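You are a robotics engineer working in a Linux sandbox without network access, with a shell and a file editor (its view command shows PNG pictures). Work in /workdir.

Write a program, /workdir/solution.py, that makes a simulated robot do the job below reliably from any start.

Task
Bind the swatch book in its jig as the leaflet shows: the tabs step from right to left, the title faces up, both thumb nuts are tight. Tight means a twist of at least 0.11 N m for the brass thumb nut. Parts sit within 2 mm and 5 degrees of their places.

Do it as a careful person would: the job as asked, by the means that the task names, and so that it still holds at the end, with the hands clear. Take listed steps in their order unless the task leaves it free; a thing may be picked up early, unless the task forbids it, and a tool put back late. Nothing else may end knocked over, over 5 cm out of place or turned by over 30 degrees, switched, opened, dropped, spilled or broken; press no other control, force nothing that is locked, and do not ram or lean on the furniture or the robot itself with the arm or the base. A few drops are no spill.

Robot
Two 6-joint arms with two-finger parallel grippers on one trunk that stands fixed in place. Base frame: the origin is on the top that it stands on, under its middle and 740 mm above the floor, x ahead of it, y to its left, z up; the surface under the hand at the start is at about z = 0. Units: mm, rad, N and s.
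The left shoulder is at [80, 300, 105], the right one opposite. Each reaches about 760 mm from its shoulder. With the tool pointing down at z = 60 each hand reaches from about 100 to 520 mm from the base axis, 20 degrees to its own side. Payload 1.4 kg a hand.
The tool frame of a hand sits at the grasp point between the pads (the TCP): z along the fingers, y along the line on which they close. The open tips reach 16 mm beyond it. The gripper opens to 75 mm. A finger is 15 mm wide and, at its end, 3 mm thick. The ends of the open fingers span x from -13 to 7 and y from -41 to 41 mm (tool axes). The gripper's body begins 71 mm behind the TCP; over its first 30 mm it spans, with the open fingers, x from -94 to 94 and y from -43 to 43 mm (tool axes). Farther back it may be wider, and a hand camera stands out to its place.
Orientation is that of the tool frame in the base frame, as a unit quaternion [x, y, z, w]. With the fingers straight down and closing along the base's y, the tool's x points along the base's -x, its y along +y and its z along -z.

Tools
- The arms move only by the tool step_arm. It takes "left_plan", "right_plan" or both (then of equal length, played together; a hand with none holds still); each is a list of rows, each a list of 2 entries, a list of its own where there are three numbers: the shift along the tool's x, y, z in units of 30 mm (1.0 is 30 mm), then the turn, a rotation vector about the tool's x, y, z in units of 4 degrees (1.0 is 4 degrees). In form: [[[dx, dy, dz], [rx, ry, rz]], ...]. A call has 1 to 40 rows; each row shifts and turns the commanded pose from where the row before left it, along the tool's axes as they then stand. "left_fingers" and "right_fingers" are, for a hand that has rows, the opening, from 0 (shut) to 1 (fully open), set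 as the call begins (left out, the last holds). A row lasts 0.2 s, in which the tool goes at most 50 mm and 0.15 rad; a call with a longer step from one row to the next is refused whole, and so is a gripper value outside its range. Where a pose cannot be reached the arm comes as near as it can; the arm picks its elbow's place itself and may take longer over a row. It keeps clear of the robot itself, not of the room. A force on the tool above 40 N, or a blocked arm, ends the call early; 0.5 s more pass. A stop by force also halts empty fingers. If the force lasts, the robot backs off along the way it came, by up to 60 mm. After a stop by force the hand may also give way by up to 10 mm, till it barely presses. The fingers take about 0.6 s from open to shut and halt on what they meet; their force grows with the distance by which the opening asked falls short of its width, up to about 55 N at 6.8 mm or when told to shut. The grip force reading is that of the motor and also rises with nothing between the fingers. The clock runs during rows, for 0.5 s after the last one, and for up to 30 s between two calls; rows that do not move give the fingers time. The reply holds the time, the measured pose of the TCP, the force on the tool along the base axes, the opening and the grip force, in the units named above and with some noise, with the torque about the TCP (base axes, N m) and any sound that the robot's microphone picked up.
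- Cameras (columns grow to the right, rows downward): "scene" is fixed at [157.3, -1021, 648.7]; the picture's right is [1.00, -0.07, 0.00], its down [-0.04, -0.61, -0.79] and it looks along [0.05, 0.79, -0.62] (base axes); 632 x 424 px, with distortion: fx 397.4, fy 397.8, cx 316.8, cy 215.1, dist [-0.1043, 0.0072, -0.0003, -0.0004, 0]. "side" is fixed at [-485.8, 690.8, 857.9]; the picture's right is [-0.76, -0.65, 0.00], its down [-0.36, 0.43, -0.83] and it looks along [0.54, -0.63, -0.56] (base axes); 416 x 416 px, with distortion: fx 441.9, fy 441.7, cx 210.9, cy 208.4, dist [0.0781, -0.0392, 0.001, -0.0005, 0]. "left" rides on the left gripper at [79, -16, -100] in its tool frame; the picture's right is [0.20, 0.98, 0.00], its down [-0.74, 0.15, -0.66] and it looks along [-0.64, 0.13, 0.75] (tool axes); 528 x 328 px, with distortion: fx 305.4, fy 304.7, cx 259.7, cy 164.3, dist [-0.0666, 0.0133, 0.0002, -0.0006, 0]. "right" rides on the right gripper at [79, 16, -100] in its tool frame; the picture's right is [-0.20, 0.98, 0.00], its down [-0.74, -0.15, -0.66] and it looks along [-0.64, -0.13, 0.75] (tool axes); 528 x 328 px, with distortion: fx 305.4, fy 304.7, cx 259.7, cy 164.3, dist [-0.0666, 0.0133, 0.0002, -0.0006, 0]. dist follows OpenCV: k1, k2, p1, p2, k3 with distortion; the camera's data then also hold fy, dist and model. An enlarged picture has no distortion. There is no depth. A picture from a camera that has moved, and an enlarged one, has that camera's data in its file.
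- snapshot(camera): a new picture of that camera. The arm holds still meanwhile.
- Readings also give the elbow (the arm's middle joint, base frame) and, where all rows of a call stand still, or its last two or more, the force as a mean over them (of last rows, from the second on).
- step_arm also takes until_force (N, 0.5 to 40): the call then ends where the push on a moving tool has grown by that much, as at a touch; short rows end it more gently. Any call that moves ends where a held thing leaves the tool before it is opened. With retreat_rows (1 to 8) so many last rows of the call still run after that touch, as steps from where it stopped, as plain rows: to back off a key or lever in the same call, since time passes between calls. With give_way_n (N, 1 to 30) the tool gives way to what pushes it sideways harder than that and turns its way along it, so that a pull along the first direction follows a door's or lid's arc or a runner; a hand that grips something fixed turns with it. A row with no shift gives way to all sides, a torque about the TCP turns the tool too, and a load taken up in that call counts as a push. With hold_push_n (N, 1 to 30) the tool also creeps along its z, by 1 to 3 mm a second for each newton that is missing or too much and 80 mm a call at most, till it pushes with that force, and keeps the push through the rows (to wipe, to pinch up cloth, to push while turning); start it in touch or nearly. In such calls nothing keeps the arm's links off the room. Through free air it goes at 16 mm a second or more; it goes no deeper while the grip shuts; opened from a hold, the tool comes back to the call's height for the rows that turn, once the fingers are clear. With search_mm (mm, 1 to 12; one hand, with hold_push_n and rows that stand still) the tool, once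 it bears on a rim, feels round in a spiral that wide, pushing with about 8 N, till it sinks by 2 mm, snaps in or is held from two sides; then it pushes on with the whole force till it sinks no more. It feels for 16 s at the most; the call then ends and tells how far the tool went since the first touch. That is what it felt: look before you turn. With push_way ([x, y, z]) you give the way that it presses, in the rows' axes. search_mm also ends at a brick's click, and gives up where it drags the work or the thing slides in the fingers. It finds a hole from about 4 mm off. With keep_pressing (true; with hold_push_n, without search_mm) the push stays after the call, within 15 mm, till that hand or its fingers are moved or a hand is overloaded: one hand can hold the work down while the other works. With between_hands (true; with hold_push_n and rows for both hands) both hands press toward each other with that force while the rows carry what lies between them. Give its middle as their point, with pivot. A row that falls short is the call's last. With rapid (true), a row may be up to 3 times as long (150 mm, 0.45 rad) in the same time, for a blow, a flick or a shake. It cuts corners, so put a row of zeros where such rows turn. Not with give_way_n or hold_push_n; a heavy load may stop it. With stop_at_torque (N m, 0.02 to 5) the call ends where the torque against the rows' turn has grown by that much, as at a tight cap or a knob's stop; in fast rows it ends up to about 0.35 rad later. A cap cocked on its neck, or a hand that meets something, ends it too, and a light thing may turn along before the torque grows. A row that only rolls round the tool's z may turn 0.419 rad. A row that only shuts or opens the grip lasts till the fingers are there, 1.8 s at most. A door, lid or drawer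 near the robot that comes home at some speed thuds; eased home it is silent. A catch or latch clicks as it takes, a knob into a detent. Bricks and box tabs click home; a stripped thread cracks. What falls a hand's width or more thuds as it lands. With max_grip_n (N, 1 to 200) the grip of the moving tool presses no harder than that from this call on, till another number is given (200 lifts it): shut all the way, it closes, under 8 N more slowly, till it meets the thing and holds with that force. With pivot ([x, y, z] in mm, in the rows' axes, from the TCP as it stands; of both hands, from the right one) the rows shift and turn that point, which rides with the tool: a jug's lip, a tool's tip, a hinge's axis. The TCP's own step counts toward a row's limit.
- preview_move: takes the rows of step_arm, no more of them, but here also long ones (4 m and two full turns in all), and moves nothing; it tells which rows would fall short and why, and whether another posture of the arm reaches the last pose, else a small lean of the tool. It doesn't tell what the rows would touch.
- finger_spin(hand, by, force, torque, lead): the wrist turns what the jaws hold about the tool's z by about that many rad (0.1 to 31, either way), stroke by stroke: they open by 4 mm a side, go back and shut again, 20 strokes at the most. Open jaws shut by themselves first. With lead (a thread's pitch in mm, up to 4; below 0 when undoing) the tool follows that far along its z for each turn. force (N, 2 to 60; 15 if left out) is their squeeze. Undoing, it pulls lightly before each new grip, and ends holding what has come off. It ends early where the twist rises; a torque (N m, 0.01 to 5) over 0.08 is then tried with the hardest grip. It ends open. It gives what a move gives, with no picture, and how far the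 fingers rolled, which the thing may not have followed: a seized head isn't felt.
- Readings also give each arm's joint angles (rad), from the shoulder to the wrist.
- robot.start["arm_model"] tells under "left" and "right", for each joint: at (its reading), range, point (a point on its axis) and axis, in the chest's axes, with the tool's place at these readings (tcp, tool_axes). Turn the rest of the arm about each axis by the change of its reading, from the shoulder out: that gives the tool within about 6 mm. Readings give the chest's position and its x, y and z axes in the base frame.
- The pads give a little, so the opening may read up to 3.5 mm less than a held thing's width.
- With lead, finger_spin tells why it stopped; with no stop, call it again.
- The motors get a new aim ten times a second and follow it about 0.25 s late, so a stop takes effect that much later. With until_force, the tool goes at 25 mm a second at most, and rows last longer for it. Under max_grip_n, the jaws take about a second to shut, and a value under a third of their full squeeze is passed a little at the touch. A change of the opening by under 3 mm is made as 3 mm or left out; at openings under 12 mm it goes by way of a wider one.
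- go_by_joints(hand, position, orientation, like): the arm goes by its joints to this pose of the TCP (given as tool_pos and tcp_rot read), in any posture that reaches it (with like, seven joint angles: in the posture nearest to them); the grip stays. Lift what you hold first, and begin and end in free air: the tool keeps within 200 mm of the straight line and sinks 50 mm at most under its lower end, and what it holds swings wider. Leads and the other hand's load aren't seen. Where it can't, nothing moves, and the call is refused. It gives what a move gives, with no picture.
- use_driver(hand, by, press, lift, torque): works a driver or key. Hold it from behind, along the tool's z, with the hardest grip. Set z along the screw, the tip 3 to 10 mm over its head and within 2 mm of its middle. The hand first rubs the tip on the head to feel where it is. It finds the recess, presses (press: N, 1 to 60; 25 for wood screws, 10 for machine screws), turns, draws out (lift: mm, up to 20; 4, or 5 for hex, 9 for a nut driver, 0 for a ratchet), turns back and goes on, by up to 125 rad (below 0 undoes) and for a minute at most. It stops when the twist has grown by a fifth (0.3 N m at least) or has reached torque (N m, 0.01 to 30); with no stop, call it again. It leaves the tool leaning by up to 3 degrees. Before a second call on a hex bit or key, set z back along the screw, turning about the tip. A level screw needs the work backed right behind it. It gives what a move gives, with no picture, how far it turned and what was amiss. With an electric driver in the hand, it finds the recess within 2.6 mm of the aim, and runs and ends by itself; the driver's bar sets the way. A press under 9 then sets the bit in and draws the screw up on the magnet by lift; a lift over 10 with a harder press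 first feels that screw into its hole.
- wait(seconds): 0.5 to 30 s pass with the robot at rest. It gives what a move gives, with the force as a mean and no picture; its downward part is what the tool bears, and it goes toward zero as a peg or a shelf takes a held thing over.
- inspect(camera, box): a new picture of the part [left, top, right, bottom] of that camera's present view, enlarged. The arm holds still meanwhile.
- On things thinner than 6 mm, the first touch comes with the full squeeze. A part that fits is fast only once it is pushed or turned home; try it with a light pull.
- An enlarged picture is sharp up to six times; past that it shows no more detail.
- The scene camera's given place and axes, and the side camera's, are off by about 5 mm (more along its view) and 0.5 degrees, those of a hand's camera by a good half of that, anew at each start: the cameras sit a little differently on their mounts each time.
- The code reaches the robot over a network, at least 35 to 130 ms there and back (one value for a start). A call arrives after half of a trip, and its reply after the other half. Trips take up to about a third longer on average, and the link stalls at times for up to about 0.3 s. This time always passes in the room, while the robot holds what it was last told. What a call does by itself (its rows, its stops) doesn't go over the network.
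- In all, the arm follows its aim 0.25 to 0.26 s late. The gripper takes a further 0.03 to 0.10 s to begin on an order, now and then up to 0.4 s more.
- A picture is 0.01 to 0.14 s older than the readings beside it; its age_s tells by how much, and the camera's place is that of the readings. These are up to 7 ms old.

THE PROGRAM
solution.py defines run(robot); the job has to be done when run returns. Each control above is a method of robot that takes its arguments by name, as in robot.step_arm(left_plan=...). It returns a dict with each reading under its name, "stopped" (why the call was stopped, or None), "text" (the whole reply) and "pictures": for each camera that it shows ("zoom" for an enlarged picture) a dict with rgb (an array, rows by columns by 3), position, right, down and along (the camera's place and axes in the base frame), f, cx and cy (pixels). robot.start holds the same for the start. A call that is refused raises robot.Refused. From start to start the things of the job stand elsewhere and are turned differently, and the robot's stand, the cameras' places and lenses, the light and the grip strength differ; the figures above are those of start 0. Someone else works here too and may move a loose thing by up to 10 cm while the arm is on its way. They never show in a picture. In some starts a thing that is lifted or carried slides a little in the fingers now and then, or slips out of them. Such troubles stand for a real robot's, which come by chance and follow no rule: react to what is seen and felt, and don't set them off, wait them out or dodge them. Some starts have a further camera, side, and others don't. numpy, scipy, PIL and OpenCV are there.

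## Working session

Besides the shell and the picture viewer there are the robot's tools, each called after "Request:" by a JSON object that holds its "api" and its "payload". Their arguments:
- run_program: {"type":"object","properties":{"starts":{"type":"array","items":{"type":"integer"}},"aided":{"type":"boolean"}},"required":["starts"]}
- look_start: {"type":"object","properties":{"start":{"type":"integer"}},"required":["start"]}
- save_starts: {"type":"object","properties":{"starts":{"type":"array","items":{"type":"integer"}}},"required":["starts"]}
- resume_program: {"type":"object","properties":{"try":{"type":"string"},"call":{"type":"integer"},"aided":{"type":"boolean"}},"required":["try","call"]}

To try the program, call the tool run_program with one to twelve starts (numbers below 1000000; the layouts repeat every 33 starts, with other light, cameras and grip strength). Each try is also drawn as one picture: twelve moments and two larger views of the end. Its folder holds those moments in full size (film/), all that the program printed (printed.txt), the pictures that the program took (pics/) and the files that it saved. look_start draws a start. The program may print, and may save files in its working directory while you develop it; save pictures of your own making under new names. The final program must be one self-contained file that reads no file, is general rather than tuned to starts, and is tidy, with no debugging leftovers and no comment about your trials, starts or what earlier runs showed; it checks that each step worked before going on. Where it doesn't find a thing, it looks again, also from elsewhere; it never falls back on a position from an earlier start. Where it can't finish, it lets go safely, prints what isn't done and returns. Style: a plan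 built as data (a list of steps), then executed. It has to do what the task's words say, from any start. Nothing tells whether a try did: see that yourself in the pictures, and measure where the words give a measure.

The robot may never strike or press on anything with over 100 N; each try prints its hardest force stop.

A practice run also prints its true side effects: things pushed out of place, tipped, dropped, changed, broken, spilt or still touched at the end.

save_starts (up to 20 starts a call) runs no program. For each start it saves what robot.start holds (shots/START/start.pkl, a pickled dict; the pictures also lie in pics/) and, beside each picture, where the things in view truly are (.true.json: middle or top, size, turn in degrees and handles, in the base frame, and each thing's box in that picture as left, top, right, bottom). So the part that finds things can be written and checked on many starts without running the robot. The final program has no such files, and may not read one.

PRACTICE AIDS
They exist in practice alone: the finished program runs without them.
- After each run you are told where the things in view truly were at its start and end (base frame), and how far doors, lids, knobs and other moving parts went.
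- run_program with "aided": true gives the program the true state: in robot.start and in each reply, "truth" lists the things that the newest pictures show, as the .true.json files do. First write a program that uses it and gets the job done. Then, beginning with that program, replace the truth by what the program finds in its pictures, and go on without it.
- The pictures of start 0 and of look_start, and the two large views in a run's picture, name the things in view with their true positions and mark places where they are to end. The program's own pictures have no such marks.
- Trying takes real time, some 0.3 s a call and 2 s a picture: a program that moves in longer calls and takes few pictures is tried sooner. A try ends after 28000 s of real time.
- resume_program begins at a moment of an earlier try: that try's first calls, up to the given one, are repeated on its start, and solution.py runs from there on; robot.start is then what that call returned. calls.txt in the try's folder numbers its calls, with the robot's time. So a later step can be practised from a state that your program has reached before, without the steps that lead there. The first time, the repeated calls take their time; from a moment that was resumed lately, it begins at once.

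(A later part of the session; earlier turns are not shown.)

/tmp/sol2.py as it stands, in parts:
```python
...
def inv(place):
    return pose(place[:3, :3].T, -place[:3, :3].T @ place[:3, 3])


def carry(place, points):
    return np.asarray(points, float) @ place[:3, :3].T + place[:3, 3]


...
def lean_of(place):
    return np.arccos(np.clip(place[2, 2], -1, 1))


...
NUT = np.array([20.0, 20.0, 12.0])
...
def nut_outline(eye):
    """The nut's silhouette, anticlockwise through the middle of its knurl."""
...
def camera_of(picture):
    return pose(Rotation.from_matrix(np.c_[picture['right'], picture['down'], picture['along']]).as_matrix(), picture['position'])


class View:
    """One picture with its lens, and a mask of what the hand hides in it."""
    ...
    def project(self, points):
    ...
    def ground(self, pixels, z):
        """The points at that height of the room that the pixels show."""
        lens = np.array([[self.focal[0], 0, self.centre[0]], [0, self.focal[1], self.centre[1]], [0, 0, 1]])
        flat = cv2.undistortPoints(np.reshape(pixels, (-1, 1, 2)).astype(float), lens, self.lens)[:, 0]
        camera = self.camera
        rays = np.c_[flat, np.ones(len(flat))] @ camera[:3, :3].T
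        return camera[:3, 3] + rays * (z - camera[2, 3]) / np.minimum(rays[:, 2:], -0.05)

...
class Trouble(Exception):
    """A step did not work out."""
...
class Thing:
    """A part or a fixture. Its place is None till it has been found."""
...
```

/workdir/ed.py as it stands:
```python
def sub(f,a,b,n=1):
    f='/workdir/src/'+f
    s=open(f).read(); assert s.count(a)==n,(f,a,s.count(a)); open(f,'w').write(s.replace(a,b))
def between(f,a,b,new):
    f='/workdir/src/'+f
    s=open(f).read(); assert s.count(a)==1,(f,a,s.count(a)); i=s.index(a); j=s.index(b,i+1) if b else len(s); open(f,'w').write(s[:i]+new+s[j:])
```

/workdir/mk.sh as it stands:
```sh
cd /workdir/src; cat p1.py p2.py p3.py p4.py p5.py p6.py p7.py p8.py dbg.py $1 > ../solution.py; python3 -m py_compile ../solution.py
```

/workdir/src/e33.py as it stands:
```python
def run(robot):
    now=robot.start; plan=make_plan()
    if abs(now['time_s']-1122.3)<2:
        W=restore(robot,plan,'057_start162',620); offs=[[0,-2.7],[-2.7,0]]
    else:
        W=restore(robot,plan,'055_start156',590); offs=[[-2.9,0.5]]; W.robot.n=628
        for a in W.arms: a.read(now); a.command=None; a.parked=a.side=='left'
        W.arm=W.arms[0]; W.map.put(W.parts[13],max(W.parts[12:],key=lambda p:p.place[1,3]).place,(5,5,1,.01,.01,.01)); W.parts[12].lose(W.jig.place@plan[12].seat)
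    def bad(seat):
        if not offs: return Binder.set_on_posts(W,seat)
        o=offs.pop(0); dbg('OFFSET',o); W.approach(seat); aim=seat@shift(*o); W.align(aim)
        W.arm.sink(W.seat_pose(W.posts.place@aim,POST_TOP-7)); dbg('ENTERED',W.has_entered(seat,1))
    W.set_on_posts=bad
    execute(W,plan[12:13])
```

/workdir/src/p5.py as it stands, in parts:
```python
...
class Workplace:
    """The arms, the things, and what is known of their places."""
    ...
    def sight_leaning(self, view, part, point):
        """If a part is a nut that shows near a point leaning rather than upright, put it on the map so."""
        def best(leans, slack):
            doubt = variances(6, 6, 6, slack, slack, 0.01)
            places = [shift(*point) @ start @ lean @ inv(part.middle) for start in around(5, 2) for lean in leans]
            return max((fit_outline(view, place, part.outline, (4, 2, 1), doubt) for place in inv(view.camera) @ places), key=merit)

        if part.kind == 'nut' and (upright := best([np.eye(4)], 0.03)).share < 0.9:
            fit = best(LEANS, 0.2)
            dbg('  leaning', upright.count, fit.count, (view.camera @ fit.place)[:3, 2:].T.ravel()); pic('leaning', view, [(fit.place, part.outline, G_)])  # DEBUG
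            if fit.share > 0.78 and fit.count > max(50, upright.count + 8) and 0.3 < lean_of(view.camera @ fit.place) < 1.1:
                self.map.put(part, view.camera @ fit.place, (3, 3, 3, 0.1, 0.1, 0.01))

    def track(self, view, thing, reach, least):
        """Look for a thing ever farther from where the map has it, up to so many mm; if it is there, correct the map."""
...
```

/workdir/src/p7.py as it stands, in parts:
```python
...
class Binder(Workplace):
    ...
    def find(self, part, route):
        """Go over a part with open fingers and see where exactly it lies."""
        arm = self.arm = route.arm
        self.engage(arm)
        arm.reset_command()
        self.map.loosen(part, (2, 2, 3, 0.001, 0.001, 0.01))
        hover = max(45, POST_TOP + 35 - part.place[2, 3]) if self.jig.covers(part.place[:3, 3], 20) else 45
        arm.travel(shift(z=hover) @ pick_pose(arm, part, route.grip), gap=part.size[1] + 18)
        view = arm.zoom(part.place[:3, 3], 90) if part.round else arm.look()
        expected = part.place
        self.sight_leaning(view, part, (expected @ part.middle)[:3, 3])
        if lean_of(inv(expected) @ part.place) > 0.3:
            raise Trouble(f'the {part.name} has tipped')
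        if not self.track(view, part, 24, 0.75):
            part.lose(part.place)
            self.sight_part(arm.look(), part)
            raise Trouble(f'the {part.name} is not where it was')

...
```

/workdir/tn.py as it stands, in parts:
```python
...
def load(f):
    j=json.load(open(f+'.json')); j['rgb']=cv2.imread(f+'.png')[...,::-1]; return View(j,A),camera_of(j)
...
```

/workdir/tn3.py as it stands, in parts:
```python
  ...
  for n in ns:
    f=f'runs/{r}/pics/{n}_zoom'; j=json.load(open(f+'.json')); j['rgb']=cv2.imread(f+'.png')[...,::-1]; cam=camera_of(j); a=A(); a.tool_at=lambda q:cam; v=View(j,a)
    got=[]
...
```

View /workdir/v/m.png

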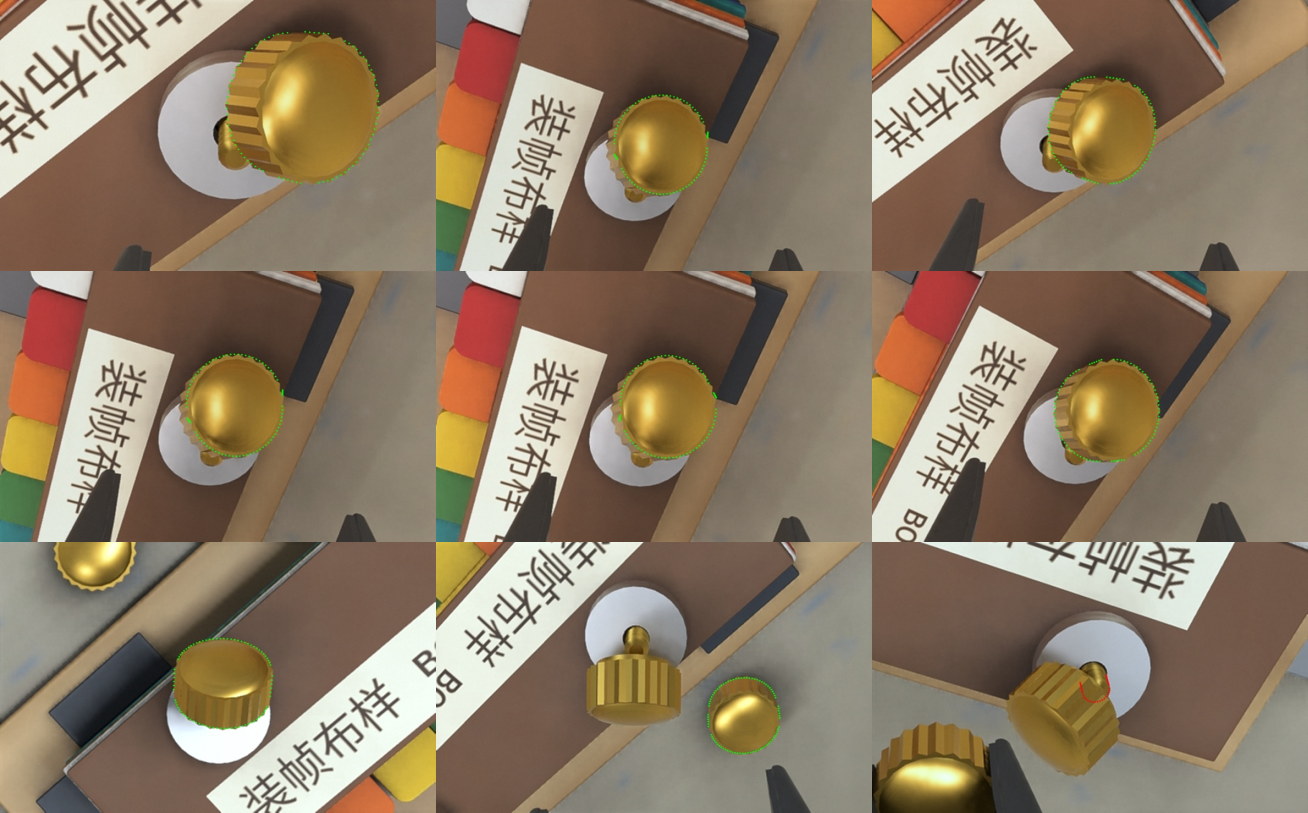

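```bash
cd /workdir && sed -n 1,80p src/p6.py; sed -n 1,125p src/p4.py; ls runs/058_start162/pics | head; grep -n "sight_leaning" runs/058_start162/*.py 2>/dev/null | head
```

```text
# ---------------------------------------------------------------- choosing arm, grip and way

Hold = namedtuple('Hold', 'arm grip cost')
Route = namedtuple('Route', 'arm grip spot')
Rake = namedtuple('Rake', 'arm path')
Sweep = namedtuple('Sweep', 'arm first last')
FINGERS_DOWN = pose(np.diag([1.0, -1.0, -1.0]), (0, 0, FINGER_END))
HAND_CORNERS = np.array([(x, side * y, z) for x, y, z in ((3, 40, 10), (-8, 60, -55), (-72, 50, -50), (-65, 45, 16))
                         for side in (-1, 1)])
MAST = ((25, 0, 0), (-130, 0, 300), 54)
RELAY_COST = 10.0
EASY_REACH = 500
TWISTS = np.linspace(-1.8, 1.8, 37)


def fingers(x=0.0, yaw=0.0, tilt=0.0, roll=0.0):
    """The tool's pose in a part's frame with the fingertips level with its underside."""
    lift = 6.5 * abs(np.sin(tilt)) - BOARD[1] / 2 * abs(np.sin(roll))
    return shift(x, 0, lift, yaw) @ pose(turn([roll, 0, 0]) @ turn([0, tilt, 0]), (0, 0, 0)) @ FINGERS_DOWN


def grips_of(part):
    """The ways to hold a part, each with a cost. The steepest tilt just keeps the camera off the slats.

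    Tilted fingers touch with one corner only, which has to reach the middle of a round part.
    """
    tilts = [(tilt, 6 * abs(tilt) + 12 * tilt ** 2) for tilt in np.array([-16, -8, 0, 8, 16, 24, 33, 43] + [47] * part.round) * DEG]
    if part.round:
        return [(shift(z=-2 * tilt ** 2, yaw=yaw) @ fingers(-6 * tilt * abs(tilt), 0, tilt), cost + 2 * abs(yaw))
                for yaw in (0, -0.75, 0.75) for tilt, cost in tilts]
    return [(fingers(x, yaw, tilt, roll), cost + abs(x * np.cos(yaw) - 14) / 30 + (x / 45) ** 2 + 30 * abs(roll))
            for x in (-67, -42, -25, -13, 13, 25, 42, 67) if part.tab is None or abs(x - part.tab) > 22
            for yaw in (0, np.pi) for roll in ((0, -0.23, 0.23) if abs(x) in (25, 67) else (0,)) for tilt, cost in tilts]


def is_level(grip):
    """Whether both fingertips are equally high in a grip."""
    return abs(grip[2, 1]) < 0.01


def is_plain(grip):
    """Whether a grip is steady and central enough to bring a part on the posts with."""
    return abs(carry(grip, (0, 0, FINGER_END))[0]) < 34 and abs(grip[2, 1]) < 0.12 and abs(grip[2, 0]) < 0.48


def stance(arm, part, places):
    """A part's poses as an arm is to take them: a round part counts as facing the arm's foot."""
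    if not part.round:
        return places
    places = np.array(places)
    x = unit(np.concatenate([arm.chain.foot - places[..., :2, 3], 0 * places[..., :1, 3]], -1))
    places[..., :3, :3] = np.stack([x, np.cross((0, 0, 1), x), x * 0 + (0, 0, 1)], -1)
    return places


def pick_pose(arm, part, grip):
    """The tool's pose that takes a part where it lies.

    The fingers close about square to the way that a nut leans, and to the slat under a washer, to miss that.
    """
    place = stance(arm, part, part.place @ part.middle) @ inv(part.middle)
    if part.leans or part.slat is not None and part.place[2, 3] > SLAT_TOP - 3:
        way = np.arctan2(part.place[1, 2], part.place[0, 2]) if part.leans else part.slat
        skew = (way - yaw_of(place @ grip) + np.pi / 2) % np.pi - np.pi / 2
        place = place @ shift(yaw=skew - np.clip(skew, -0.25, 0.25))
    return place @ grip


def clearance(arm, tools):
    """About how far the hand is from the mast, from its arm's own base, from the other arm and from their foot plates."""
    x, y = arm.chain.foot
    bodies = [MAST, ((x, y, 0), (x, y, 112), 73), ((x, -y, 0), (x, -y, 400), 100)]
    bodies += [((x, side - 73, -30), (x, side + 73, -30), 62) for side in (y, -y)]
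    corners = np.vstack([HAND_CORNERS, arm.given_mount[:3, 3] * (1.17, 1.3, 0.92)])
    points = corners @ np.swapaxes(tools[..., :3, :3], -1, -2) + tools[..., None, :3, 3]
    least = np.inf
    for start, end, radius in bodies:
        way = np.subtract(end, start)
        along = np.clip((points - start) @ way / (way @ way), 0, 1)
        least = np.minimum(least, np.linalg.norm(points - start - along[..., None] * way, axis=-1).min(-1) - radius)
# ---------------------------------------------------------------- the things and the map

class Thing:
    """A part or a fixture. Its place is None till it has been found."""

    def __init__(self, name, kind, size, outline=None, tab=None):
        self.name, self.kind, self.size, self.outline, self.tab = name, kind, np.array(size, float), outline, tab
        self.place = self.missed_at = self.slat = None
        self.loose = kind != 'fixture'
        self.round = kind in ('washer', 'nut')
        self.support = SLAT_TOP if kind in ('board', 'washer') else 0.0
        self.middle = shift(z=self.size[2] / 2)

    def lose(self, place):
        self.place, self.missed_at, self.loose = None, place, True

    def covers(self, points, margin=0):
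        """Which points of the room lie over it, or within a margin of it."""
        return (np.abs(carry(inv(self.place), points)[..., :2]) < self.size[:2] / 2 + margin).all(-1)

    @property
    def leans(self):
        return self.kind == 'nut' and lean_of(self.place) > 0.2

    @property
    def corners(self):
        return carry(self.place, box_corners(-self.size / 2, self.size / 2))[:, :2].astype(np.float32)

    def solids(self):
        """Convex pieces that cover it."""
        if self.kind != 'board':
            return [np.vstack([arc((0, 0, z), self.size[0] / 2, 16)[:, :3] for z in (0, self.size[2])])]
        body = box_corners(BOARD * (-0.5, -0.5, 0), BOARD * (0.5, 0.5, 1))
        return [body] if self.tab is None else [body, box_corners(*tab_box(self.tab))]


class Map:
    """A Kalman filter over the arms' errors and the places of all things."""

    def __init__(self, arms, things):
        self.slots, end = {}, 0
        for member, size in [(arm, 9) for arm in arms] + [(thing, 6) for thing in things]:
            self.slots[member], end = slice(end, end + size), end + size
        self.spread = np.zeros((end, end))
        self.last_seen_from = {arm: arm.q for arm in arms}
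        for arm in arms:
            self.loosen(arm, [0.03] * 6 + [8, 8, 4])

    def loosen(self, member, sigmas):
        self.spread[self.slots[member], self.slots[member]] += variances(*sigmas)

    def put(self, thing, place, sigmas):
        """Take a thing to be at a new place, give or take so much along and about its axes."""
        thing.place = place
        self.spread[self.slots[thing]] = self.spread[:, self.slots[thing]] = 0
        self.loosen(thing, sigmas)

    def tie(self, thing, other, sigmas):
        """Take a thing to share the frame of another, give or take so much."""
        self.put(thing, other.place, sigmas)
        copy = np.eye(len(self.spread))
        copy[self.slots[thing], self.slots[other]] = np.eye(6)
        self.spread = copy @ self.spread @ copy.T

    def effect(self, view, place, thing=None):
        effect = np.zeros((6, len(self.spread)))
        effect[:, self.slots[view.arm]] = view.arm.sensitivity(view.q, place)
        if thing:
            effect[:, self.slots[thing]] = np.eye(6)
        return effect

    def doubt(self, view, place, thing=None):
        """The covariance of a pose as that view's camera sees it."""
        moved = min(1.0, np.abs(view.q - self.last_seen_from[view.arm]).max())
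        self.last_seen_from[view.arm] = view.q
        self.loosen(view.arm, np.sqrt(moved) * np.repeat([0.004, 0.7], (6, 3)))
        effect = self.effect(view, place, thing)
        play = effect[:, self.slots[view.arm]] * np.repeat([0.0007, 0.1], (6, 3))
        return effect @ self.spread @ effect.T + play @ play.T

    def measure(self, view, thing, reaches, starts):
        """The best fit of a thing in a view, from several starts around its expected pose."""
        expected, doubt = inv(view.camera) @ thing.place, self.doubt(view, thing.place, thing)
        return max((fit_outline(view, expected, thing.outline, reaches, doubt, expected @ start) for start in starts), key=merit)

    def correct(self, effect, doubt, change, spread=0.0):
        gain = self.spread @ effect.T @ np.linalg.inv(doubt)
        self.spread -= gain @ (doubt - spread) @ gain.T
        self.spread = (self.spread + self.spread.T) / 2
        change = gain @ change
        for member, slot in self.slots.items():
            if isinstance(member, Arm):
                member.errors = member.errors + change[slot]
            elif member.place is not None:
                member.place = member.place @ nudge(change[slot])

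    def learn(self, view, thing, fit):
        self.correct(self.effect(view, thing.place, thing), fit.prior, fit.change, fit.spread)
        if thing.loose:
            self.level(thing)

    def level(self, thing):
        """Take a thing to lie flat on the slats or on the table, if it seems to; its usual support is the likelier."""
        effect = np.eye(len(self.spread))[self.slots[thing]][2:5]
        doubt = effect @ self.spread @ effect.T + variances(0.2, 0.002, 0.002)
        misses = [offset(inv(thing.place) @ levelled(thing.place, z))[2:5] for z in (thing.support, SLAT_TOP - thing.support)]
        odds = [miss @ np.linalg.solve(doubt + variances(1.0, 0.02, 0.02), miss) for miss in misses] + np.array([0, 10])
        if odds.min() < 22:
            self.correct(effect, doubt, misses[odds.argmin()])


def surprise(fit):
    return fit.change @ np.linalg.solve(fit.prior, fit.change)


def merit(fit):
    return fit.count * fit.share - 0.1 * min(surprise(fit), 100)


# ---------------------------------------------------------------- finding things

TABLE = np.stack(np.meshgrid(np.arange(-40, 760, 2.0), np.arange(-860, 660, 2.0), [0.0], indexing='ij'), -1)[:, :, 0]
ANYWHERE = (40, 40, 8, 0.08, 0.08, 0.2)


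679_right.json
679_right.png
683_right.json
683_right.png
685_right.json
685_right.png
686_zoom.json
686_zoom.png
689_zoom.json
689_zoom.png
1039:                    self.sight_leaning(close, wanted, close.ground(close.project((fit.place @ wanted.middle)[:3, 3]), POST_TOP)[0])
1044:    def sight_leaning(self, view, part, point):
1287:        self.sight_leaning(view, part, (expected @ part.middle)[:3, 3])
1603:        self.sight_leaning(view, part, (part.missed_at @ part.middle)[:3, 3])
```

```bash
cd /workdir && cd src && cat p1.py p2.py p3.py p4.py p5.py p6.py p7.py p8.py | grep -v '# DEBUG' > /tmp/sol2.py; cd .. ; cat > tn4.py <<'E'
import sys,json,cv2,numpy as np,time
sys.path[:0]=['/tmp','/workdir']
import sol2; from sol2 import *
np.set_printoptions(precision=2,suppress=True,linewidth=200)
class A: q=None; mount=np.eye(4)
class M:
    def put(s,t,p,_): t.place=p
ims=[]
for r,ns,p in (('058_start162',(686,689),(284.8,-186.5,58)),):
  for n in ns:
    f=f'runs/{r}/pics/{n}_zoom'; j=json.load(open(f+'.json')); j['rgb']=cv2.imread(f+'.png')[...,::-1]; cam=camera_of(j); a=A(); a.tool_at=lambda q:cam; v=View(j,a)
    p=v.ground(v.size/2,58)[0]
    got=[]
    def mx(*a,**k):
        r=max(*a,**k)
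        if isinstance(r,Fit): got.append(r)
        return r
    sol2.max=mx; t=time.time()
    W=A(); W.map=M(); nut=Thing('n','nut',NUT,nut_outline); Workplace.sight_leaning(W,v,nut,p)
    print(r,n,p,nut.place is not None,[(g.count,g.share) for g in got],(cam@got[-1].place@nut.middle)[:3,2:].T.ravel(),'%.1f'%(time.time()-t))
    im=j['rgb'][...,::-1].copy()
    for g,c in zip(got,((0,0,255),(0,255,0))):
        for u in v.project(carry(g.place,nut_outline(inv(g.place)[:3,3])[:,:3])): cv2.circle(im,tuple(np.round(u).astype(int)),1,c,-1)
    ims.append(im)
cv2.imwrite('v/m.png',np.hstack(ims))
E
python3 tn4.py
```

```text
058_start162 686 [ 290.44 -166.76   58.  ] True [(58, 0.6904761904761905), (84, 1.0)] [   0.53   -0.56    0.63  288.79 -166.45   60.05] 1.6
058_start162 689 [ 286.26 -171.01   58.  ] False [(25, 0.2976190476190476), (65, 0.7738095238095238)] [   0.47   -0.5     0.72  287.55 -177.55   51.97] 1.7
```

View /workdir/v/m.png

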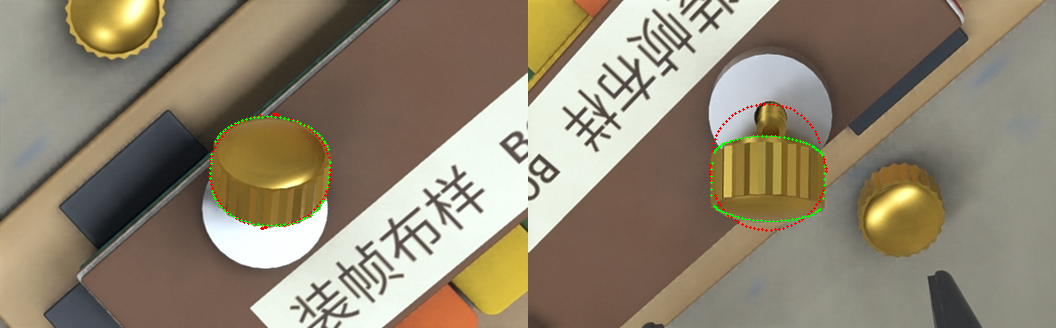

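```bash
cd /workdir && cp -r src src_bak13 && python3 - <<'E'
from ed import *
sub('p7.py','''        expected = part.place
        self.sight_leaning(view, part, (expected @ part.middle)[:3, 3])
        if lean_of(inv(expected) @ part.place) > 0.3:
            raise Trouble(f'the {part.name} has tipped')
        if not self.track(view, part, 24, 0.75):
''','''        if not part.leans and self.sight_leaning(view, part, (part.place @ part.middle)[:3, 3]):
            raise Trouble(f'the {part.name} has tipped')
        reach, least = (12, 0.68) if part.leans else (24, 0.75)
        if not self.track(view, part, reach, least):
''')
sub('p5.py','''"""If a part is a nut that shows near a point leaning rather than upright, put it on the map so."""''',
 '''"""Whether a part is a nut that shows near a point leaning rather than upright; if so, put it on the map."""''')
sub('p5.py','''            if fit.share > 0.78 and fit.count > max(50, upright.count + 8) and 0.3 < lean_of(view.camera @ fit.place) < 1.1:
                self.map.put(part, view.camera @ fit.place, (3, 3, 3, 0.1, 0.1, 0.01))
''','''            if fit.share > 0.74 and fit.count > max(50, upright.count + 8) and 0.3 < lean_of(view.camera @ fit.place) < 1.1:
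                self.map.put(part, view.camera @ fit.place, (3, 3, 3, 0.1, 0.1, 0.01))
                return True
        return False
''')
E
sh mk.sh e33.py
```

```text
(no output)
```

Request:
{"api": "resume_program", "payload": {"try": "057_start162", "call": 620}}

```text
start 162: the program ran to its end; ended at 1872 s after 382 calls; force stops 0; side effects: none; picture: runs/060_start162/film.png
truly, at the start (base frame, mm): black swatch board middle [186.0, -513.0, 14.0], turned 161.0 degrees; purple swatch board middle [260.0, 113.0, 14.0], turned 179.0 degrees; blue swatch board middle [381.0, -508.0, 14.0], turned -20.0 degrees; teal swatch board middle [440.0, 100.0, 14.0], turned 0.0 degrees; green swatch board middle [217.0, -433.0, 14.0], turned 159.0 degrees; yellow swatch board middle [261.0, 199.0, 14.0], turned -179.0 degrees; orange swatch board middle [350.0, -589.0, 14.0], turned -23.0 degrees; red swatch board middle [259.0, 15.0, 14.0], turned -3.0 degrees; white swatch board middle [151.0, -605.0, 14.0], turned -22.0 degrees; brown front cover middle [441.0, 192.0, 14.0], turned -3.0 degrees; silver washer middle [390.0, 20.0, 14.0], turned -91.0 degrees; silver washer middle [275.0, -646.0, 14.0], turned -111.0 degrees; brass thumb nut middle [327.0, -186.0, 6.0], turned -106.0 degrees; brass thumb nut middle [481.0, -257.0, 6.0], turned -108.0 degrees; back cover middle [264.0, -220.0, 30.0], turned -90.0 degrees; slatted rest middle [350.0, 106.0, 6.0], turned -91.0 degrees
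truly, at the end (base frame, mm): black swatch board middle [264.0, -220.0, 12.0], turned -90.0 degrees; purple swatch board middle [264.0, -220.0, 15.0], turned -90.0 degrees; blue swatch board middle [265.0, -219.0, 18.0], turned -90.0 degrees; teal swatch board middle [265.0, -220.0, 21.0], turned -90.0 degrees; green swatch board middle [265.0, -220.0, 24.0], turned -90.0 degrees; yellow swatch board middle [264.0, -220.0, 27.0], turned -90.0 degrees; orange swatch board middle [265.0, -220.0, 30.0], turned -90.0 degrees; red swatch board middle [265.0, -220.0, 33.0], turned -90.0 degrees; white swatch board middle [265.0, -220.0, 36.0], turned -90.0 degrees; brown front cover middle [270.0, -219.0, 39.0], turned -90.0 degrees; silver washer middle [280.0, -260.0, 43.0], turned -155.0 degrees; silver washer middle [280.0, -180.0, 43.0], turned 15.0 degrees; brass thumb nut middle [280.0, -180.0, 51.0], turned -84.0 degrees; brass thumb nut middle [486.0, -204.0, 10.0], turned -6.0 degrees; slatted rest middle [268.0, -551.0, 6.0], turned -111.0 degrees; green furniture middle [220.0, 675.0, 6.0], turned -2.0 degrees
first nut, attempt 1: the first nut is not where it was
first nut, attempt 2: the first nut does not show on the posts
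first nut, attempt 3: the first nut does not show on its post
first nut, attempt 4: the first nut does not show on the posts
The book is bound.
```

```bash
cd /workdir; grep -v "  sink\|settle\|  hold\|  seen" runs/060_start162/log.txt | cut -c1-200 | head -150
```

```text
0 CK first nut call 620 t 1122.3
0 round first nut [ 284.85 -185.71   23.05] 0.86 72 [ 286.3  -185.14   46.78] True
0   leaning 61 84 [  -0.46    0.54    0.7   288.1  -190.23   53.76]
1 route first nut [ 288.1  -190.23   53.76   18.6   -54.24 -127.5 ] right x0 yaw0 tilt-0 roll0 None t 1139.2
1   track first nut [ 4.31  0.19  1.   34.    0.94  0.15] 0.48 40 s36 sd [6.23 6.   6.06] [0.11 0.88 0.58] 3 False
2 TROUBLE first nut 0 the first nut is not where it was
2 CK trouble call 633 t 1149.1
2 CK first nut call 635 t 1152.8
2 round first nut [ 283.19 -184.36   21.73] 0.86 72 [ 285.39 -183.62   45.9 ] True
2   leaning 63 84 [   0.53   -0.55    0.64  280.7  -181.86   55.17]
3 route first nut [ 280.7  -181.86   55.17   47.49   18.76   41.73] right x0 yaw0 tilt-0 roll0 None t 1160.0
3   track first nut [-4.77 -5.13 -4.6  -4.66  0.94 -0.59] 0.75 63 s2 sd [6.76 5.94 6.79] [0.09 0.93 0.31] 3 True
4   track first nut [-0.16  1.1  -0.53 -1.93  0.01  0.18] 0.75 63 s22 sd [0.91 1.15 0.92] [0.07 0.64 0.16] 3 True
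5   down [-0.31  0.05 -3.83] [0.8, -0.9, 2.4] [ 280.7  -183.05   55.37]
5   gap 18.2
5   set [ 0.36 -0.06 -7.79] [0.6, 0.6, 8.7]
5 route first nut [ 375.7  -363.93    0.      0.      0.    168.52] right x0 yaw0 tilt-0 roll0 None t 1194.9
5   track first nut [ 7.07  1.08  4.19  0.02 -0.11 -0.09] 0.94 79 s2 sd [6.17 6.08 4.68] [0.21 0.08 0.42] 1 True
6   track first nut [ 0.33 -1.48  0.99  0.43  0.43  0.34] 0.99 83 s6 sd [0.91 0.74 0.78] [0.19 0.07 0.27] 1 True
7   down [ 0.27 -0.52 -2.6 ] [0.1, -1.2, 2.5] [ 370.81 -362.1     0.01]
7   gap 18.6
7 OFFSET [0, -2.7]
7   lookout [24 12] [14.94 17.07 16.36 26.9 ] 3.56
7   track top of the stack [-1.01  4.79  2.88 -0.22  0.6  -0.74] 0.92 111 s9 sd [3.4  3.66 1.44] [0.09 0.26 0.19] 2 True
8   track top of the stack [-0.15 -0.18  0.6  -0.06  0.42  0.24] 0.96 50 s3 sd [1.08 1.14 1.06] [0.26 0.35 0.53] 1 True
9   track posts [-1.07  0.28  0.07  0.09 -0.03  0.2 ] 1.00 32 s2 sd [0.75 0.83 0.61] [0.31 0.55 0.58] 1 True
10   track top of the stack [-0.93 -0.43 -1.55  0.06  0.24 -0.09] 0.98 119 s9 sd [0.7  0.81 0.71] [0.07 0.18 0.15] 1 True
11   track top of the stack [-0.08 -0.11 -0.18 -0.03 -0.01 -0.04] 0.98 120 s1 sd [0.41 0.5  0.33] [0.07 0.16 0.13] 1 True
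12   track top of the stack [-0.16  0.   -0.83 -0.03 -0.04 -0.01] 0.98 122 s6 sd [0.46 0.55 0.35] [0.07 0.14 0.13] 1 True
13   on posts [-3.56 -0.4 ] 50.33 1.18 [-0.4, -1.3, 7.0]
13 ENTERED False
13   track first nut [-5.39 -6.54 -1.42 -0.02 -0.28  0.45] 0.28 22 s20 sd [1.94 2.01 1.15] [0.15 0.4  0.77] 2 False
14   track first nut [  6.84  -9.35 -19.91  -1.13  -0.99   0.13] 0.96 48 s64 sd [3.18 3.33 2.63] [0.13 0.39 0.83] 3 False
15   leaning 23 53 [  -0.09    0.39    0.92  269.49 -188.85   20.49]
16 TROUBLE first nut 1 the first nut does not show on the posts
16 CK trouble call 686 t 1234.1
16 CK first nut call 688 t 1239.2
16 route first nut [ 269.49 -188.85   20.49    8.05  -35.31 -175.34] right x0 yaw0 tilt-0 roll0 None t 1239.2
16   track first nut [  5.19   5.65  23.38 -23.44  11.55  -0.05] 0.86 67 s41 sd [5.7  5.37 5.74] [0.2  0.34 0.45] 3 False
17   track first nut [-0.09 -0.51  0.35 -5.34 -2.09 -0.56] 0.87 73 s4 sd [2.14 1.74 1.84] [0.16 0.12 0.45] 3 True
18   track first nut [-0.04 -0.01 -0.17 -0.37 -0.11  0.46] 0.89 75 s0 sd [0.51 0.49 0.65] [0.14 0.09 0.39] 3 True
19   down [ 0.99 -0.21 -3.3 ] [0.5, -0.8, 3.5] [ 258.53 -187.98   35.9 ]
19   gap 18.6
19   set [ 0.36 -0.99  6.39] [1.4, -0.2, 8.2]
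19 route first nut [ 375.54 -364.7     0.      0.      0.    168.55] right x0 yaw0 tilt-0 roll0 None t 1278.9
19   track first nut [-1.75  0.58 -9.53 -0.06 -0.45  0.21] 0.99 83 s5 sd [6.15 6.31 4.32] [0.22 0.08 0.43] 1 True
20   track first nut [-0.42 -0.82  0.52  0.13  0.16  0.14] 0.96 81 s2 sd [0.98 0.78 0.84] [0.19 0.07 0.28] 1 True
21   track first nut [ 0.04 -0.09 -0.12 -0.01  0.01  0.07] 0.96 81 s0 sd [0.51 0.41 0.47] [0.17 0.06 0.24] 1 True
22   down [ 0.99 -0.19 -2.99] [-0.5, -1.3, 2.3] [ 377.93 -365.39   -0.01]
22   gap 18.6
22 OFFSET [-2.7, 0]
22   lookout [32  8] [17.28 18.19 23.49 29.69] 3.57
22   track top of the stack [ 2.67 -3.07  0.74 -0.72 -0.06 -0.34] 0.92 112 s2 sd [3.44 3.57 1.41] [0.09 0.25 0.19] 1 True
23   track top of the stack [-0.17 -0.02  0.18 -0.02  0.29  0.17] 0.96 49 s1 sd [1.08 1.14 1.06] [0.29 0.35 0.55] 1 True
24   track posts [-1.04  0.27  0.12  0.11 -0.05  0.2 ] 0.97 31 s2 sd [0.76 0.83 0.63] [0.33 0.55 0.6 ] 1 True
25   track top of the stack [ 0.37  0.02 -0.35  0.02 -0.03 -0.13] 0.97 115 s1 sd [0.79 0.92 0.77] [0.08 0.19 0.15] 1 True
26   track top of the stack [-0.28  0.22 -0.79  0.07 -0.06 -0.02] 0.97 111 s5 sd [0.51 0.61 0.4 ] [0.09 0.16 0.15] 1 True
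27   on posts [-0.48  3.07] 50.39 0.91 [0.6, -2.0, 6.6]
27 ENTERED False
27   track first nut [-3.35 -1.59  3.04  0.4  -0.73  0.59] 0.86 72 s13 sd [1.94 2.01 1.16] [0.09 0.19 0.33] 2 True
28   seated [-2.15 -1.16  2.34  0.28 -0.79  0.31]
28   track top of the stack [ 2.08 -1.03  2.01 -0.11 -0.13  0.04] 0.90 102 s2 sd [2.64 2.84 2.31] [0.1  0.23 0.23] 2 True
29   track first nut [-3.66 -0.28 -0.8   0.3  -0.9   0.28] 0.89 75 s7 sd [1.79 1.82 1.11] [0.09 0.19 0.34] 2 True
30   seated [-2.72 -0.21 -0.54  0.23 -0.72  0.19]
30 sweep right -1.8 0.1
30 CK set call 738 t 1315.8
30   nut [ 1.92  2.46 -0.49  0.87 -2.64 -0.07] 0.87 73
31   line [-2.65  1.59 -0.77] z 49.76 at [ 276.43 -180.05] tilt [-0.02 -0.08] sag [ 0.06 -0.16 -0.4  -0.16  0.06 -0.23] fr [0.8  1.85 1.85 1.79 1.82 1.23]
31   nut [ 0.03 -0.07 -0.34  0.59 -3.34 -0.06] 0.89 75
32   line [ 0.12 -0.54 -0.11] z 49.42 at [ 276.36 -180.09] tilt [-0.03  0.09] sag [ 0.2   0.02 -0.56 -0.05  0.23  0.06] fr [0.76 1.9  1.9  1.76 1.87 1.31]
32   nut [-1.18 -0.96 -0.51  0.22 -2.3   0.09] 0.82 69
33   drift [-0.96  1.17 -0.51] [ 2.34  1.05 -0.21]
33   nut [-0.22 -0.01  0.01  0.89 -2.81 -0.04] 0.89 75
34   line [-0.2  -0.22  0.07] z 49.44 at [ 276.35 -179.87] tilt [-0.01 -0.13] sag [ 0.08  0.07 -0.56 -0.1   0.21  0.16] fr [0.79 1.91 1.9  1.77 1.86 1.34]
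34   stroke False [ 4.   -2.37 -0.69] q6 0.07 tilt [ 1.26 -0.83] [-0.74  2.72 -1.11 -2.64 -0.27  2.  ] [-3.1, -2.0, 2.5] [-0.01, 0.07, 0.08] t 1343.8
34   nut [-0.42  6.32 -0.11  0.32  0.4  -0.  ] 0.17 14
35   nut [-5.56  8.83  0.15 -0.32  0.06 -0.02] 0.23 17
36 TROUBLE first nut 2 the first nut does not show on its post
36 CK trouble call 754 t 1352.5
36 CK first nut call 756 t 1356.7
36   track top of the stack [-0.53  1.29 -2.05  0.08  0.3  -0.53] 0.91 103 s5 sd [2.58 2.78 2.29] [0.1  0.26 0.25] 1 True
37   track first nut [-5.06 -6.08 -1.63  0.06 -0.24  0.31] 0.27 23 s23 sd [1.74 1.76 1.11] [0.15 0.35 0.73] 2 False
38   track first nut [ 6.69 14.89  4.94  0.79  0.19 -0.48] 0.38 17 s31 sd [3.06 3.19 2.61] [0.17 0.73 1.62] 3 False
39   leaning 23 36 [   0.85    0.04    0.53  280.39 -187.44   52.11]
40 TROUBLE first nut 3 the first nut does not show on the posts
40 CK trouble call 763 t 1365.7
40 CK first nut call 765 t 1370.7
40 round first nut [ 331.65 -186.29   -0.98] 0.82 69 [ 332.14 -186.8     1.1 ] True
40 round second nut [ 304.25 -189.78    1.37] 0.65 55 [ 304.22 -187.54   -3.69] True
40 round second nut [ 306.58 -192.77    2.84] 0.82 69 [ 306.33 -192.38    8.79] True
40 SURVEY [('jig', [258, -221, 0, -90]), ('black ', [263, -222, 10, -90]), ('purple', [263, -221, 14, -90]), ('blue b', [263, -221, 17, -90]), ('teal b', [263, -221, 20, -90]), ('green ', [264, -221, 
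40 route first nut [ 320.3  -200.9    -1.59   -0.04   -0.07   22.14] right x0 yaw0 tilt-0 roll0 None t 1489.8
40   leaning 69 61 [  -0.5    -0.18    0.85  311.32 -184.63    8.92]
41   track first nut [-4.47 18.48  5.25  0.35  1.6  -3.55] 0.85 71 s9 sd [6.38 7.6  4.88] [0.35 0.08 0.88] 4 True
42   track first nut [ 2.01 -2.03  0.42  0.32  0.27 -0.04] 0.77 65 s5 sd [1.66 1.21 1.28] [0.26 0.08 0.36] 3 True
43   down [ 0.1   0.92 -3.62] [0.7, -0.3, 3.6] [ 324.85 -180.43    0.  ]
43   gap 18.6
43   lookout [24 12] [15.26 17.57 15.84 27.14] 3.49
44   track top of the stack [-5.76  0.88  1.15 -1.01  0.52  1.26] 0.93 111 s6 sd [5.12 5.14 1.16] [0.09 0.26 0.19] 2 True
45   track top of the stack [-0.16 -0.    0.24 -0.07  0.4   0.22] 0.96 50 s2 sd [1.08 1.14 1.06] [0.28 0.35 0.54] 1 True
46   track posts [-0.95  0.27  0.13  0.1  -0.05  0.17] 0.94 30 s2 sd [0.75 0.83 0.62] [0.32 0.55 0.59] 1 True
47   track top of the stack [-1.21  0.03 -0.73  0.07  0.07  0.2 ] 0.98 121 s5 sd [0.81 0.96 0.78] [0.07 0.18 0.14] 1 True
48   track top of the stack [-0.26 -0.2  -0.05 -0.09  0.02  0.06] 0.97 119 s1 sd [0.56 0.68 0.45] [0.07 0.15 0.14] 1 True
49   track top of the stack [-1.15  0.33 -0.4   0.02 -0.06  0.55] 0.98 122 s32 sd [0.51 0.62 0.4 ] [0.07 0.14 0.12] 1 True
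50   on posts [-0.23 -0.6 ] 49.04 0.66 [-0.9, -0.2, 7.9]
50   track first nut [ 0.63 -0.53  2.05  0.24  0.11  0.03] 0.99 83 s4 sd [1.96 2.04 1.16] [0.09 0.2  0.31] 1 True
51   seated [ 0.49 -0.46  1.55  0.16  0.03  0.  ]
51   track top of the stack [ 0.99 -0.96 -0.23 -0.25 -0.11  0.04] 0.92 108 s0 sd [2.65 2.89 2.32] [0.09 0.21 0.21] 1 True
52   track first nut [ 0.24  0.08 -0.56  0.04  0.06 -0.08] 1.00 84 s0 sd [1.8  1.83 1.1 ] [0.09 0.19 0.33] 1 True
53   seated [ 0.18  0.06 -0.48  0.04  0.07 -0.05]
53 sweep right -1.8 0.1
53 CK set call 866 t 1535.8
53   nut [ 0.21  1.59  0.99 -0.1   0.28 -0.05] 0.98 82
54   line [-0.34  0.16 -2.09] z 50.54 at [ 275.88 -181.18] tilt [ 0.05 -0.27] sag [ 0.1  -0.08 -0.46  0.09 -0.09 -0.22] fr [0.69 1.39 1.76 2.04 1.78 1.34]
54   nut [ 0.41 -0.36 -0.67  0.45 -0.37  0.  ] 0.95 80
55   drift [-0.36 -0.41 -0.67] [3.   2.02 0.48]
55   nut [ 0.61  0.37  0.32 -0.08 -0.07 -0.05] 0.99 83
56   line [ 0.26  0.31 -0.32] z 50.87 at [ 276.25 -181.79] tilt [-0.01 -0.07] sag [ 0.09 -0.07 -0.41  0.05 -0.06  0.  ] fr [0.69 1.4  1.75 2.05 1.79 1.4 ]
56   stroke False [ 0.29  0.87 -1.83] q6 0.07 tilt [0.24 0.23] [-0.82  2.   -1.37 -2.79  1.88  1.76] [-5.5, -3.4, 0.2] [0.14, 0.0, 0.07] t 1560.2
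56   nut [-0.45  0.12 -0.22 -0.02 -0.26 -0.  ] 1.00 84
57   line [ 0.77 -0.69  1.32] z 50.64 at [ 276.37 -181.34] tilt [0.37 0.02] sag [ 0.07  0.15 -0.35  0.07 -0.16 -0.18] fr [0.7  1.47 1.73 2.04 1.76 1.35]
57   stroke False [-1.11  0.04 -0.41] q6 0.06 tilt [0.08 0.06] [-0.96  2.66 -1.16 -3.65  1.62  1.74] [-6.1, -2.8, 1.2] [0.19, -0.03, 0.04] t 1575.0
57   nut [ 0.2  -0.27 -0.13  0.21 -0.17 -0.  ] 1.00 84
58   line [ 0.01 -1.04  0.08] z 50.52 at [ 276.1  -181.55] tilt [-0.13 -0.17] sag [ 0.12  0.2  -0.35 -0.08 -0.12 -0.23] fr [0.68 1.48 1.73 2.09 1.77 1.33]
58   stroke False [-0.66  0.1  -1.54] q6 0.06 tilt [0.13 0.3 ] [-0.59  2.71 -1.58 -3.16  2.01  1.75] [-4.5, -3.2, 2.8] [0.12, 0.04, 0.1] t 1589.9
58   nut [ 0.09  0.26 -0.26  0.55  0.03 -0.02] 0.99 83
59   line [0.63 0.39 0.37] z 50.26 at [ 276.36 -181.64] tilt [0.12 0.07] sag [ 0.12  0.18 -0.24 -0.   -0.06 -0.25] fr [0.68 1.47 1.69 2.07 1.79 1.33]
59   stroke False [-0.4   0.74 -1.23] q6 0.07 tilt [0.22 0.06] [-1.06  2.44 -1.05 -3.26  1.63  1.54] [-5.0, -1.9, 1.5] [0.11, -0.07, 0.05] t 1604.7
59   nut [-0.31 -0.09 -0.29  0.42  0.07 -0.02] 0.99 83
60   line [ 0.07 -0.85 -0.54] z 49.96 at [ 276.27 -181.33] tilt [-0.09 -0.23] sag [ 0.05  0.09 -0.28 -0.02 -0.1  -0.38] fr [0.7  1.45 1.71 2.07 1.78 1.29]
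60   stroke False [-0.65  0.03 -1.97] q6 0.06 tilt [0.14 0.06] [-0.97  2.37 -1.46 -3.07  1.65  1.78] [-5.3, -1.9, 0.3] [0.13, 0.01, 0.06] t 1619.4
60   nut [ 0.35 -0.09 -0.32  0.14 -0.22 -0.02] 1.00 84
61   line [0.05 0.48 0.31] z 49.64 at [ 276.18 -181.69] tilt [-0.09  0.06] sag [ 0.08  0.16 -0.21 -0.09  0.05 -0.06] fr [0.69 1.47 1.68 2.09 1.82 1.38]
61   stroke False [ 0.01  0.87 -1.27] q6 0.07 tilt [0.42 0.06] [-1.14  2.57 -1.12 -3.09  1.61  1.5 ] [-3.9, -2.0, 1.7] [0.21, 0.12, 0.05] t 1634.1
61   nut [-0.32 -0.02 -0.04  0.15 -0.04 -0.  ] 0.99 83
62   line [ 0.12 -1.09 -1.52] z 49.6 at [ 276.16 -181.36] tilt [-0.1  -0.23] sag [ 0.12  0.09 -0.36  0.04  0.02  0.11] fr [0.68 1.45 1.73 2.05 1.81 1.43]
62   stroke False [-1.09  0.24 -3.17] q6 0.07 tilt [ 0.08 -0.01] [-0.93  2.24 -1.95 -2.63  1.75  1.53] [-6.2, -1.8, 0.4] [0.07, -0.04, 0.09] t 1648.9
62   nut [-0.1   0.29 -0.23  0.37  0.15 -0.02] 0.99 83
63   line [-0.73 -0.77 -1.18] z 49.37 at [ 276.44 -181.26] tilt [-0.07 -0.38] sag [ 0.   -0.05 -0.47  0.05 -0.09 -0.27] fr [0.71 1.4  1.76 2.05 1.78 1.32]
63   stroke False [-0.5   0.03 -2.08] q6 0.07 tilt [0.11 0.13] [-0.83  2.14 -1.72 -2.92  1.8   1.53] [-4.7, -2.2, -0.2] [0.12, -0.01, 0.07] t 1663.7
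63   nut [ 0.52 -0.23 -0.35  0.43 -0.04 -0.02] 0.99 83
64   line [0.94 0.24 0.89] z 49.03 at [ 276.21 -181.78] tilt [0.34 0.06] sag [-0.02  0.18 -0.51  0.16 -0.19 -0.22] fr [0.72 1.47 1.78 2.02 1.75 1.34]
64   stroke False [-0.71  0.57 -0.44] q6 0.07 tilt [0.3  0.16] [-1.17  2.88 -1.49 -3.15  1.56  1.46] [-5.9, -2.3, 2.5] [0.14, 0.0, 0.12] t 1678.4
64   nut [ 0.01 -0.01 -0.24  0.21 -0.2  -0.04] 0.99 83
65   line [ 1.05 -0.01  1.57] z 48.78 at [ 276.2  -181.79] tilt [0.13 0.02] sag [ 0.06  0.27 -0.21 -0.01 -0.18 -0.16] fr [0.7  1.5  1.68 2.07 1.75 1.35]
65   stroke False [-0.86  0.61 -0.16] q6 0.06 tilt [0.07 0.25] [-0.93  2.79 -0.84 -3.73  1.9   1.84] [-5.9, -2.3, 2.6] [0.16, -0.03, 0.07] t 1693.1
65   nut [-0.27 -0.01 -0.13  0.09  0.02  0.02] 1.00 84
66   line [ 0.03 -1.22 -0.77] z 48.65 at [ 276.2  -181.52] tilt [-0.15 -0.1 ] sag [ 0.18  0.27 -0.31  0.02 -0.13 -0.09] fr [0.66 1.5  1.72 2.06 1.77 1.38]
66   stroke False [-0.99  0.12 -2.18] q6 0.06 tilt [0.05 0.01] [-0.85  2.51 -1.54 -3.09  1.61  1.84] [-6.1, -2.8, 0.7] [0.21, 0.05, 0.1] t 1707.9
66   nut [ 0.17  0.18 -0.28  0.62  0.29 -0.04] 0.99 83
```

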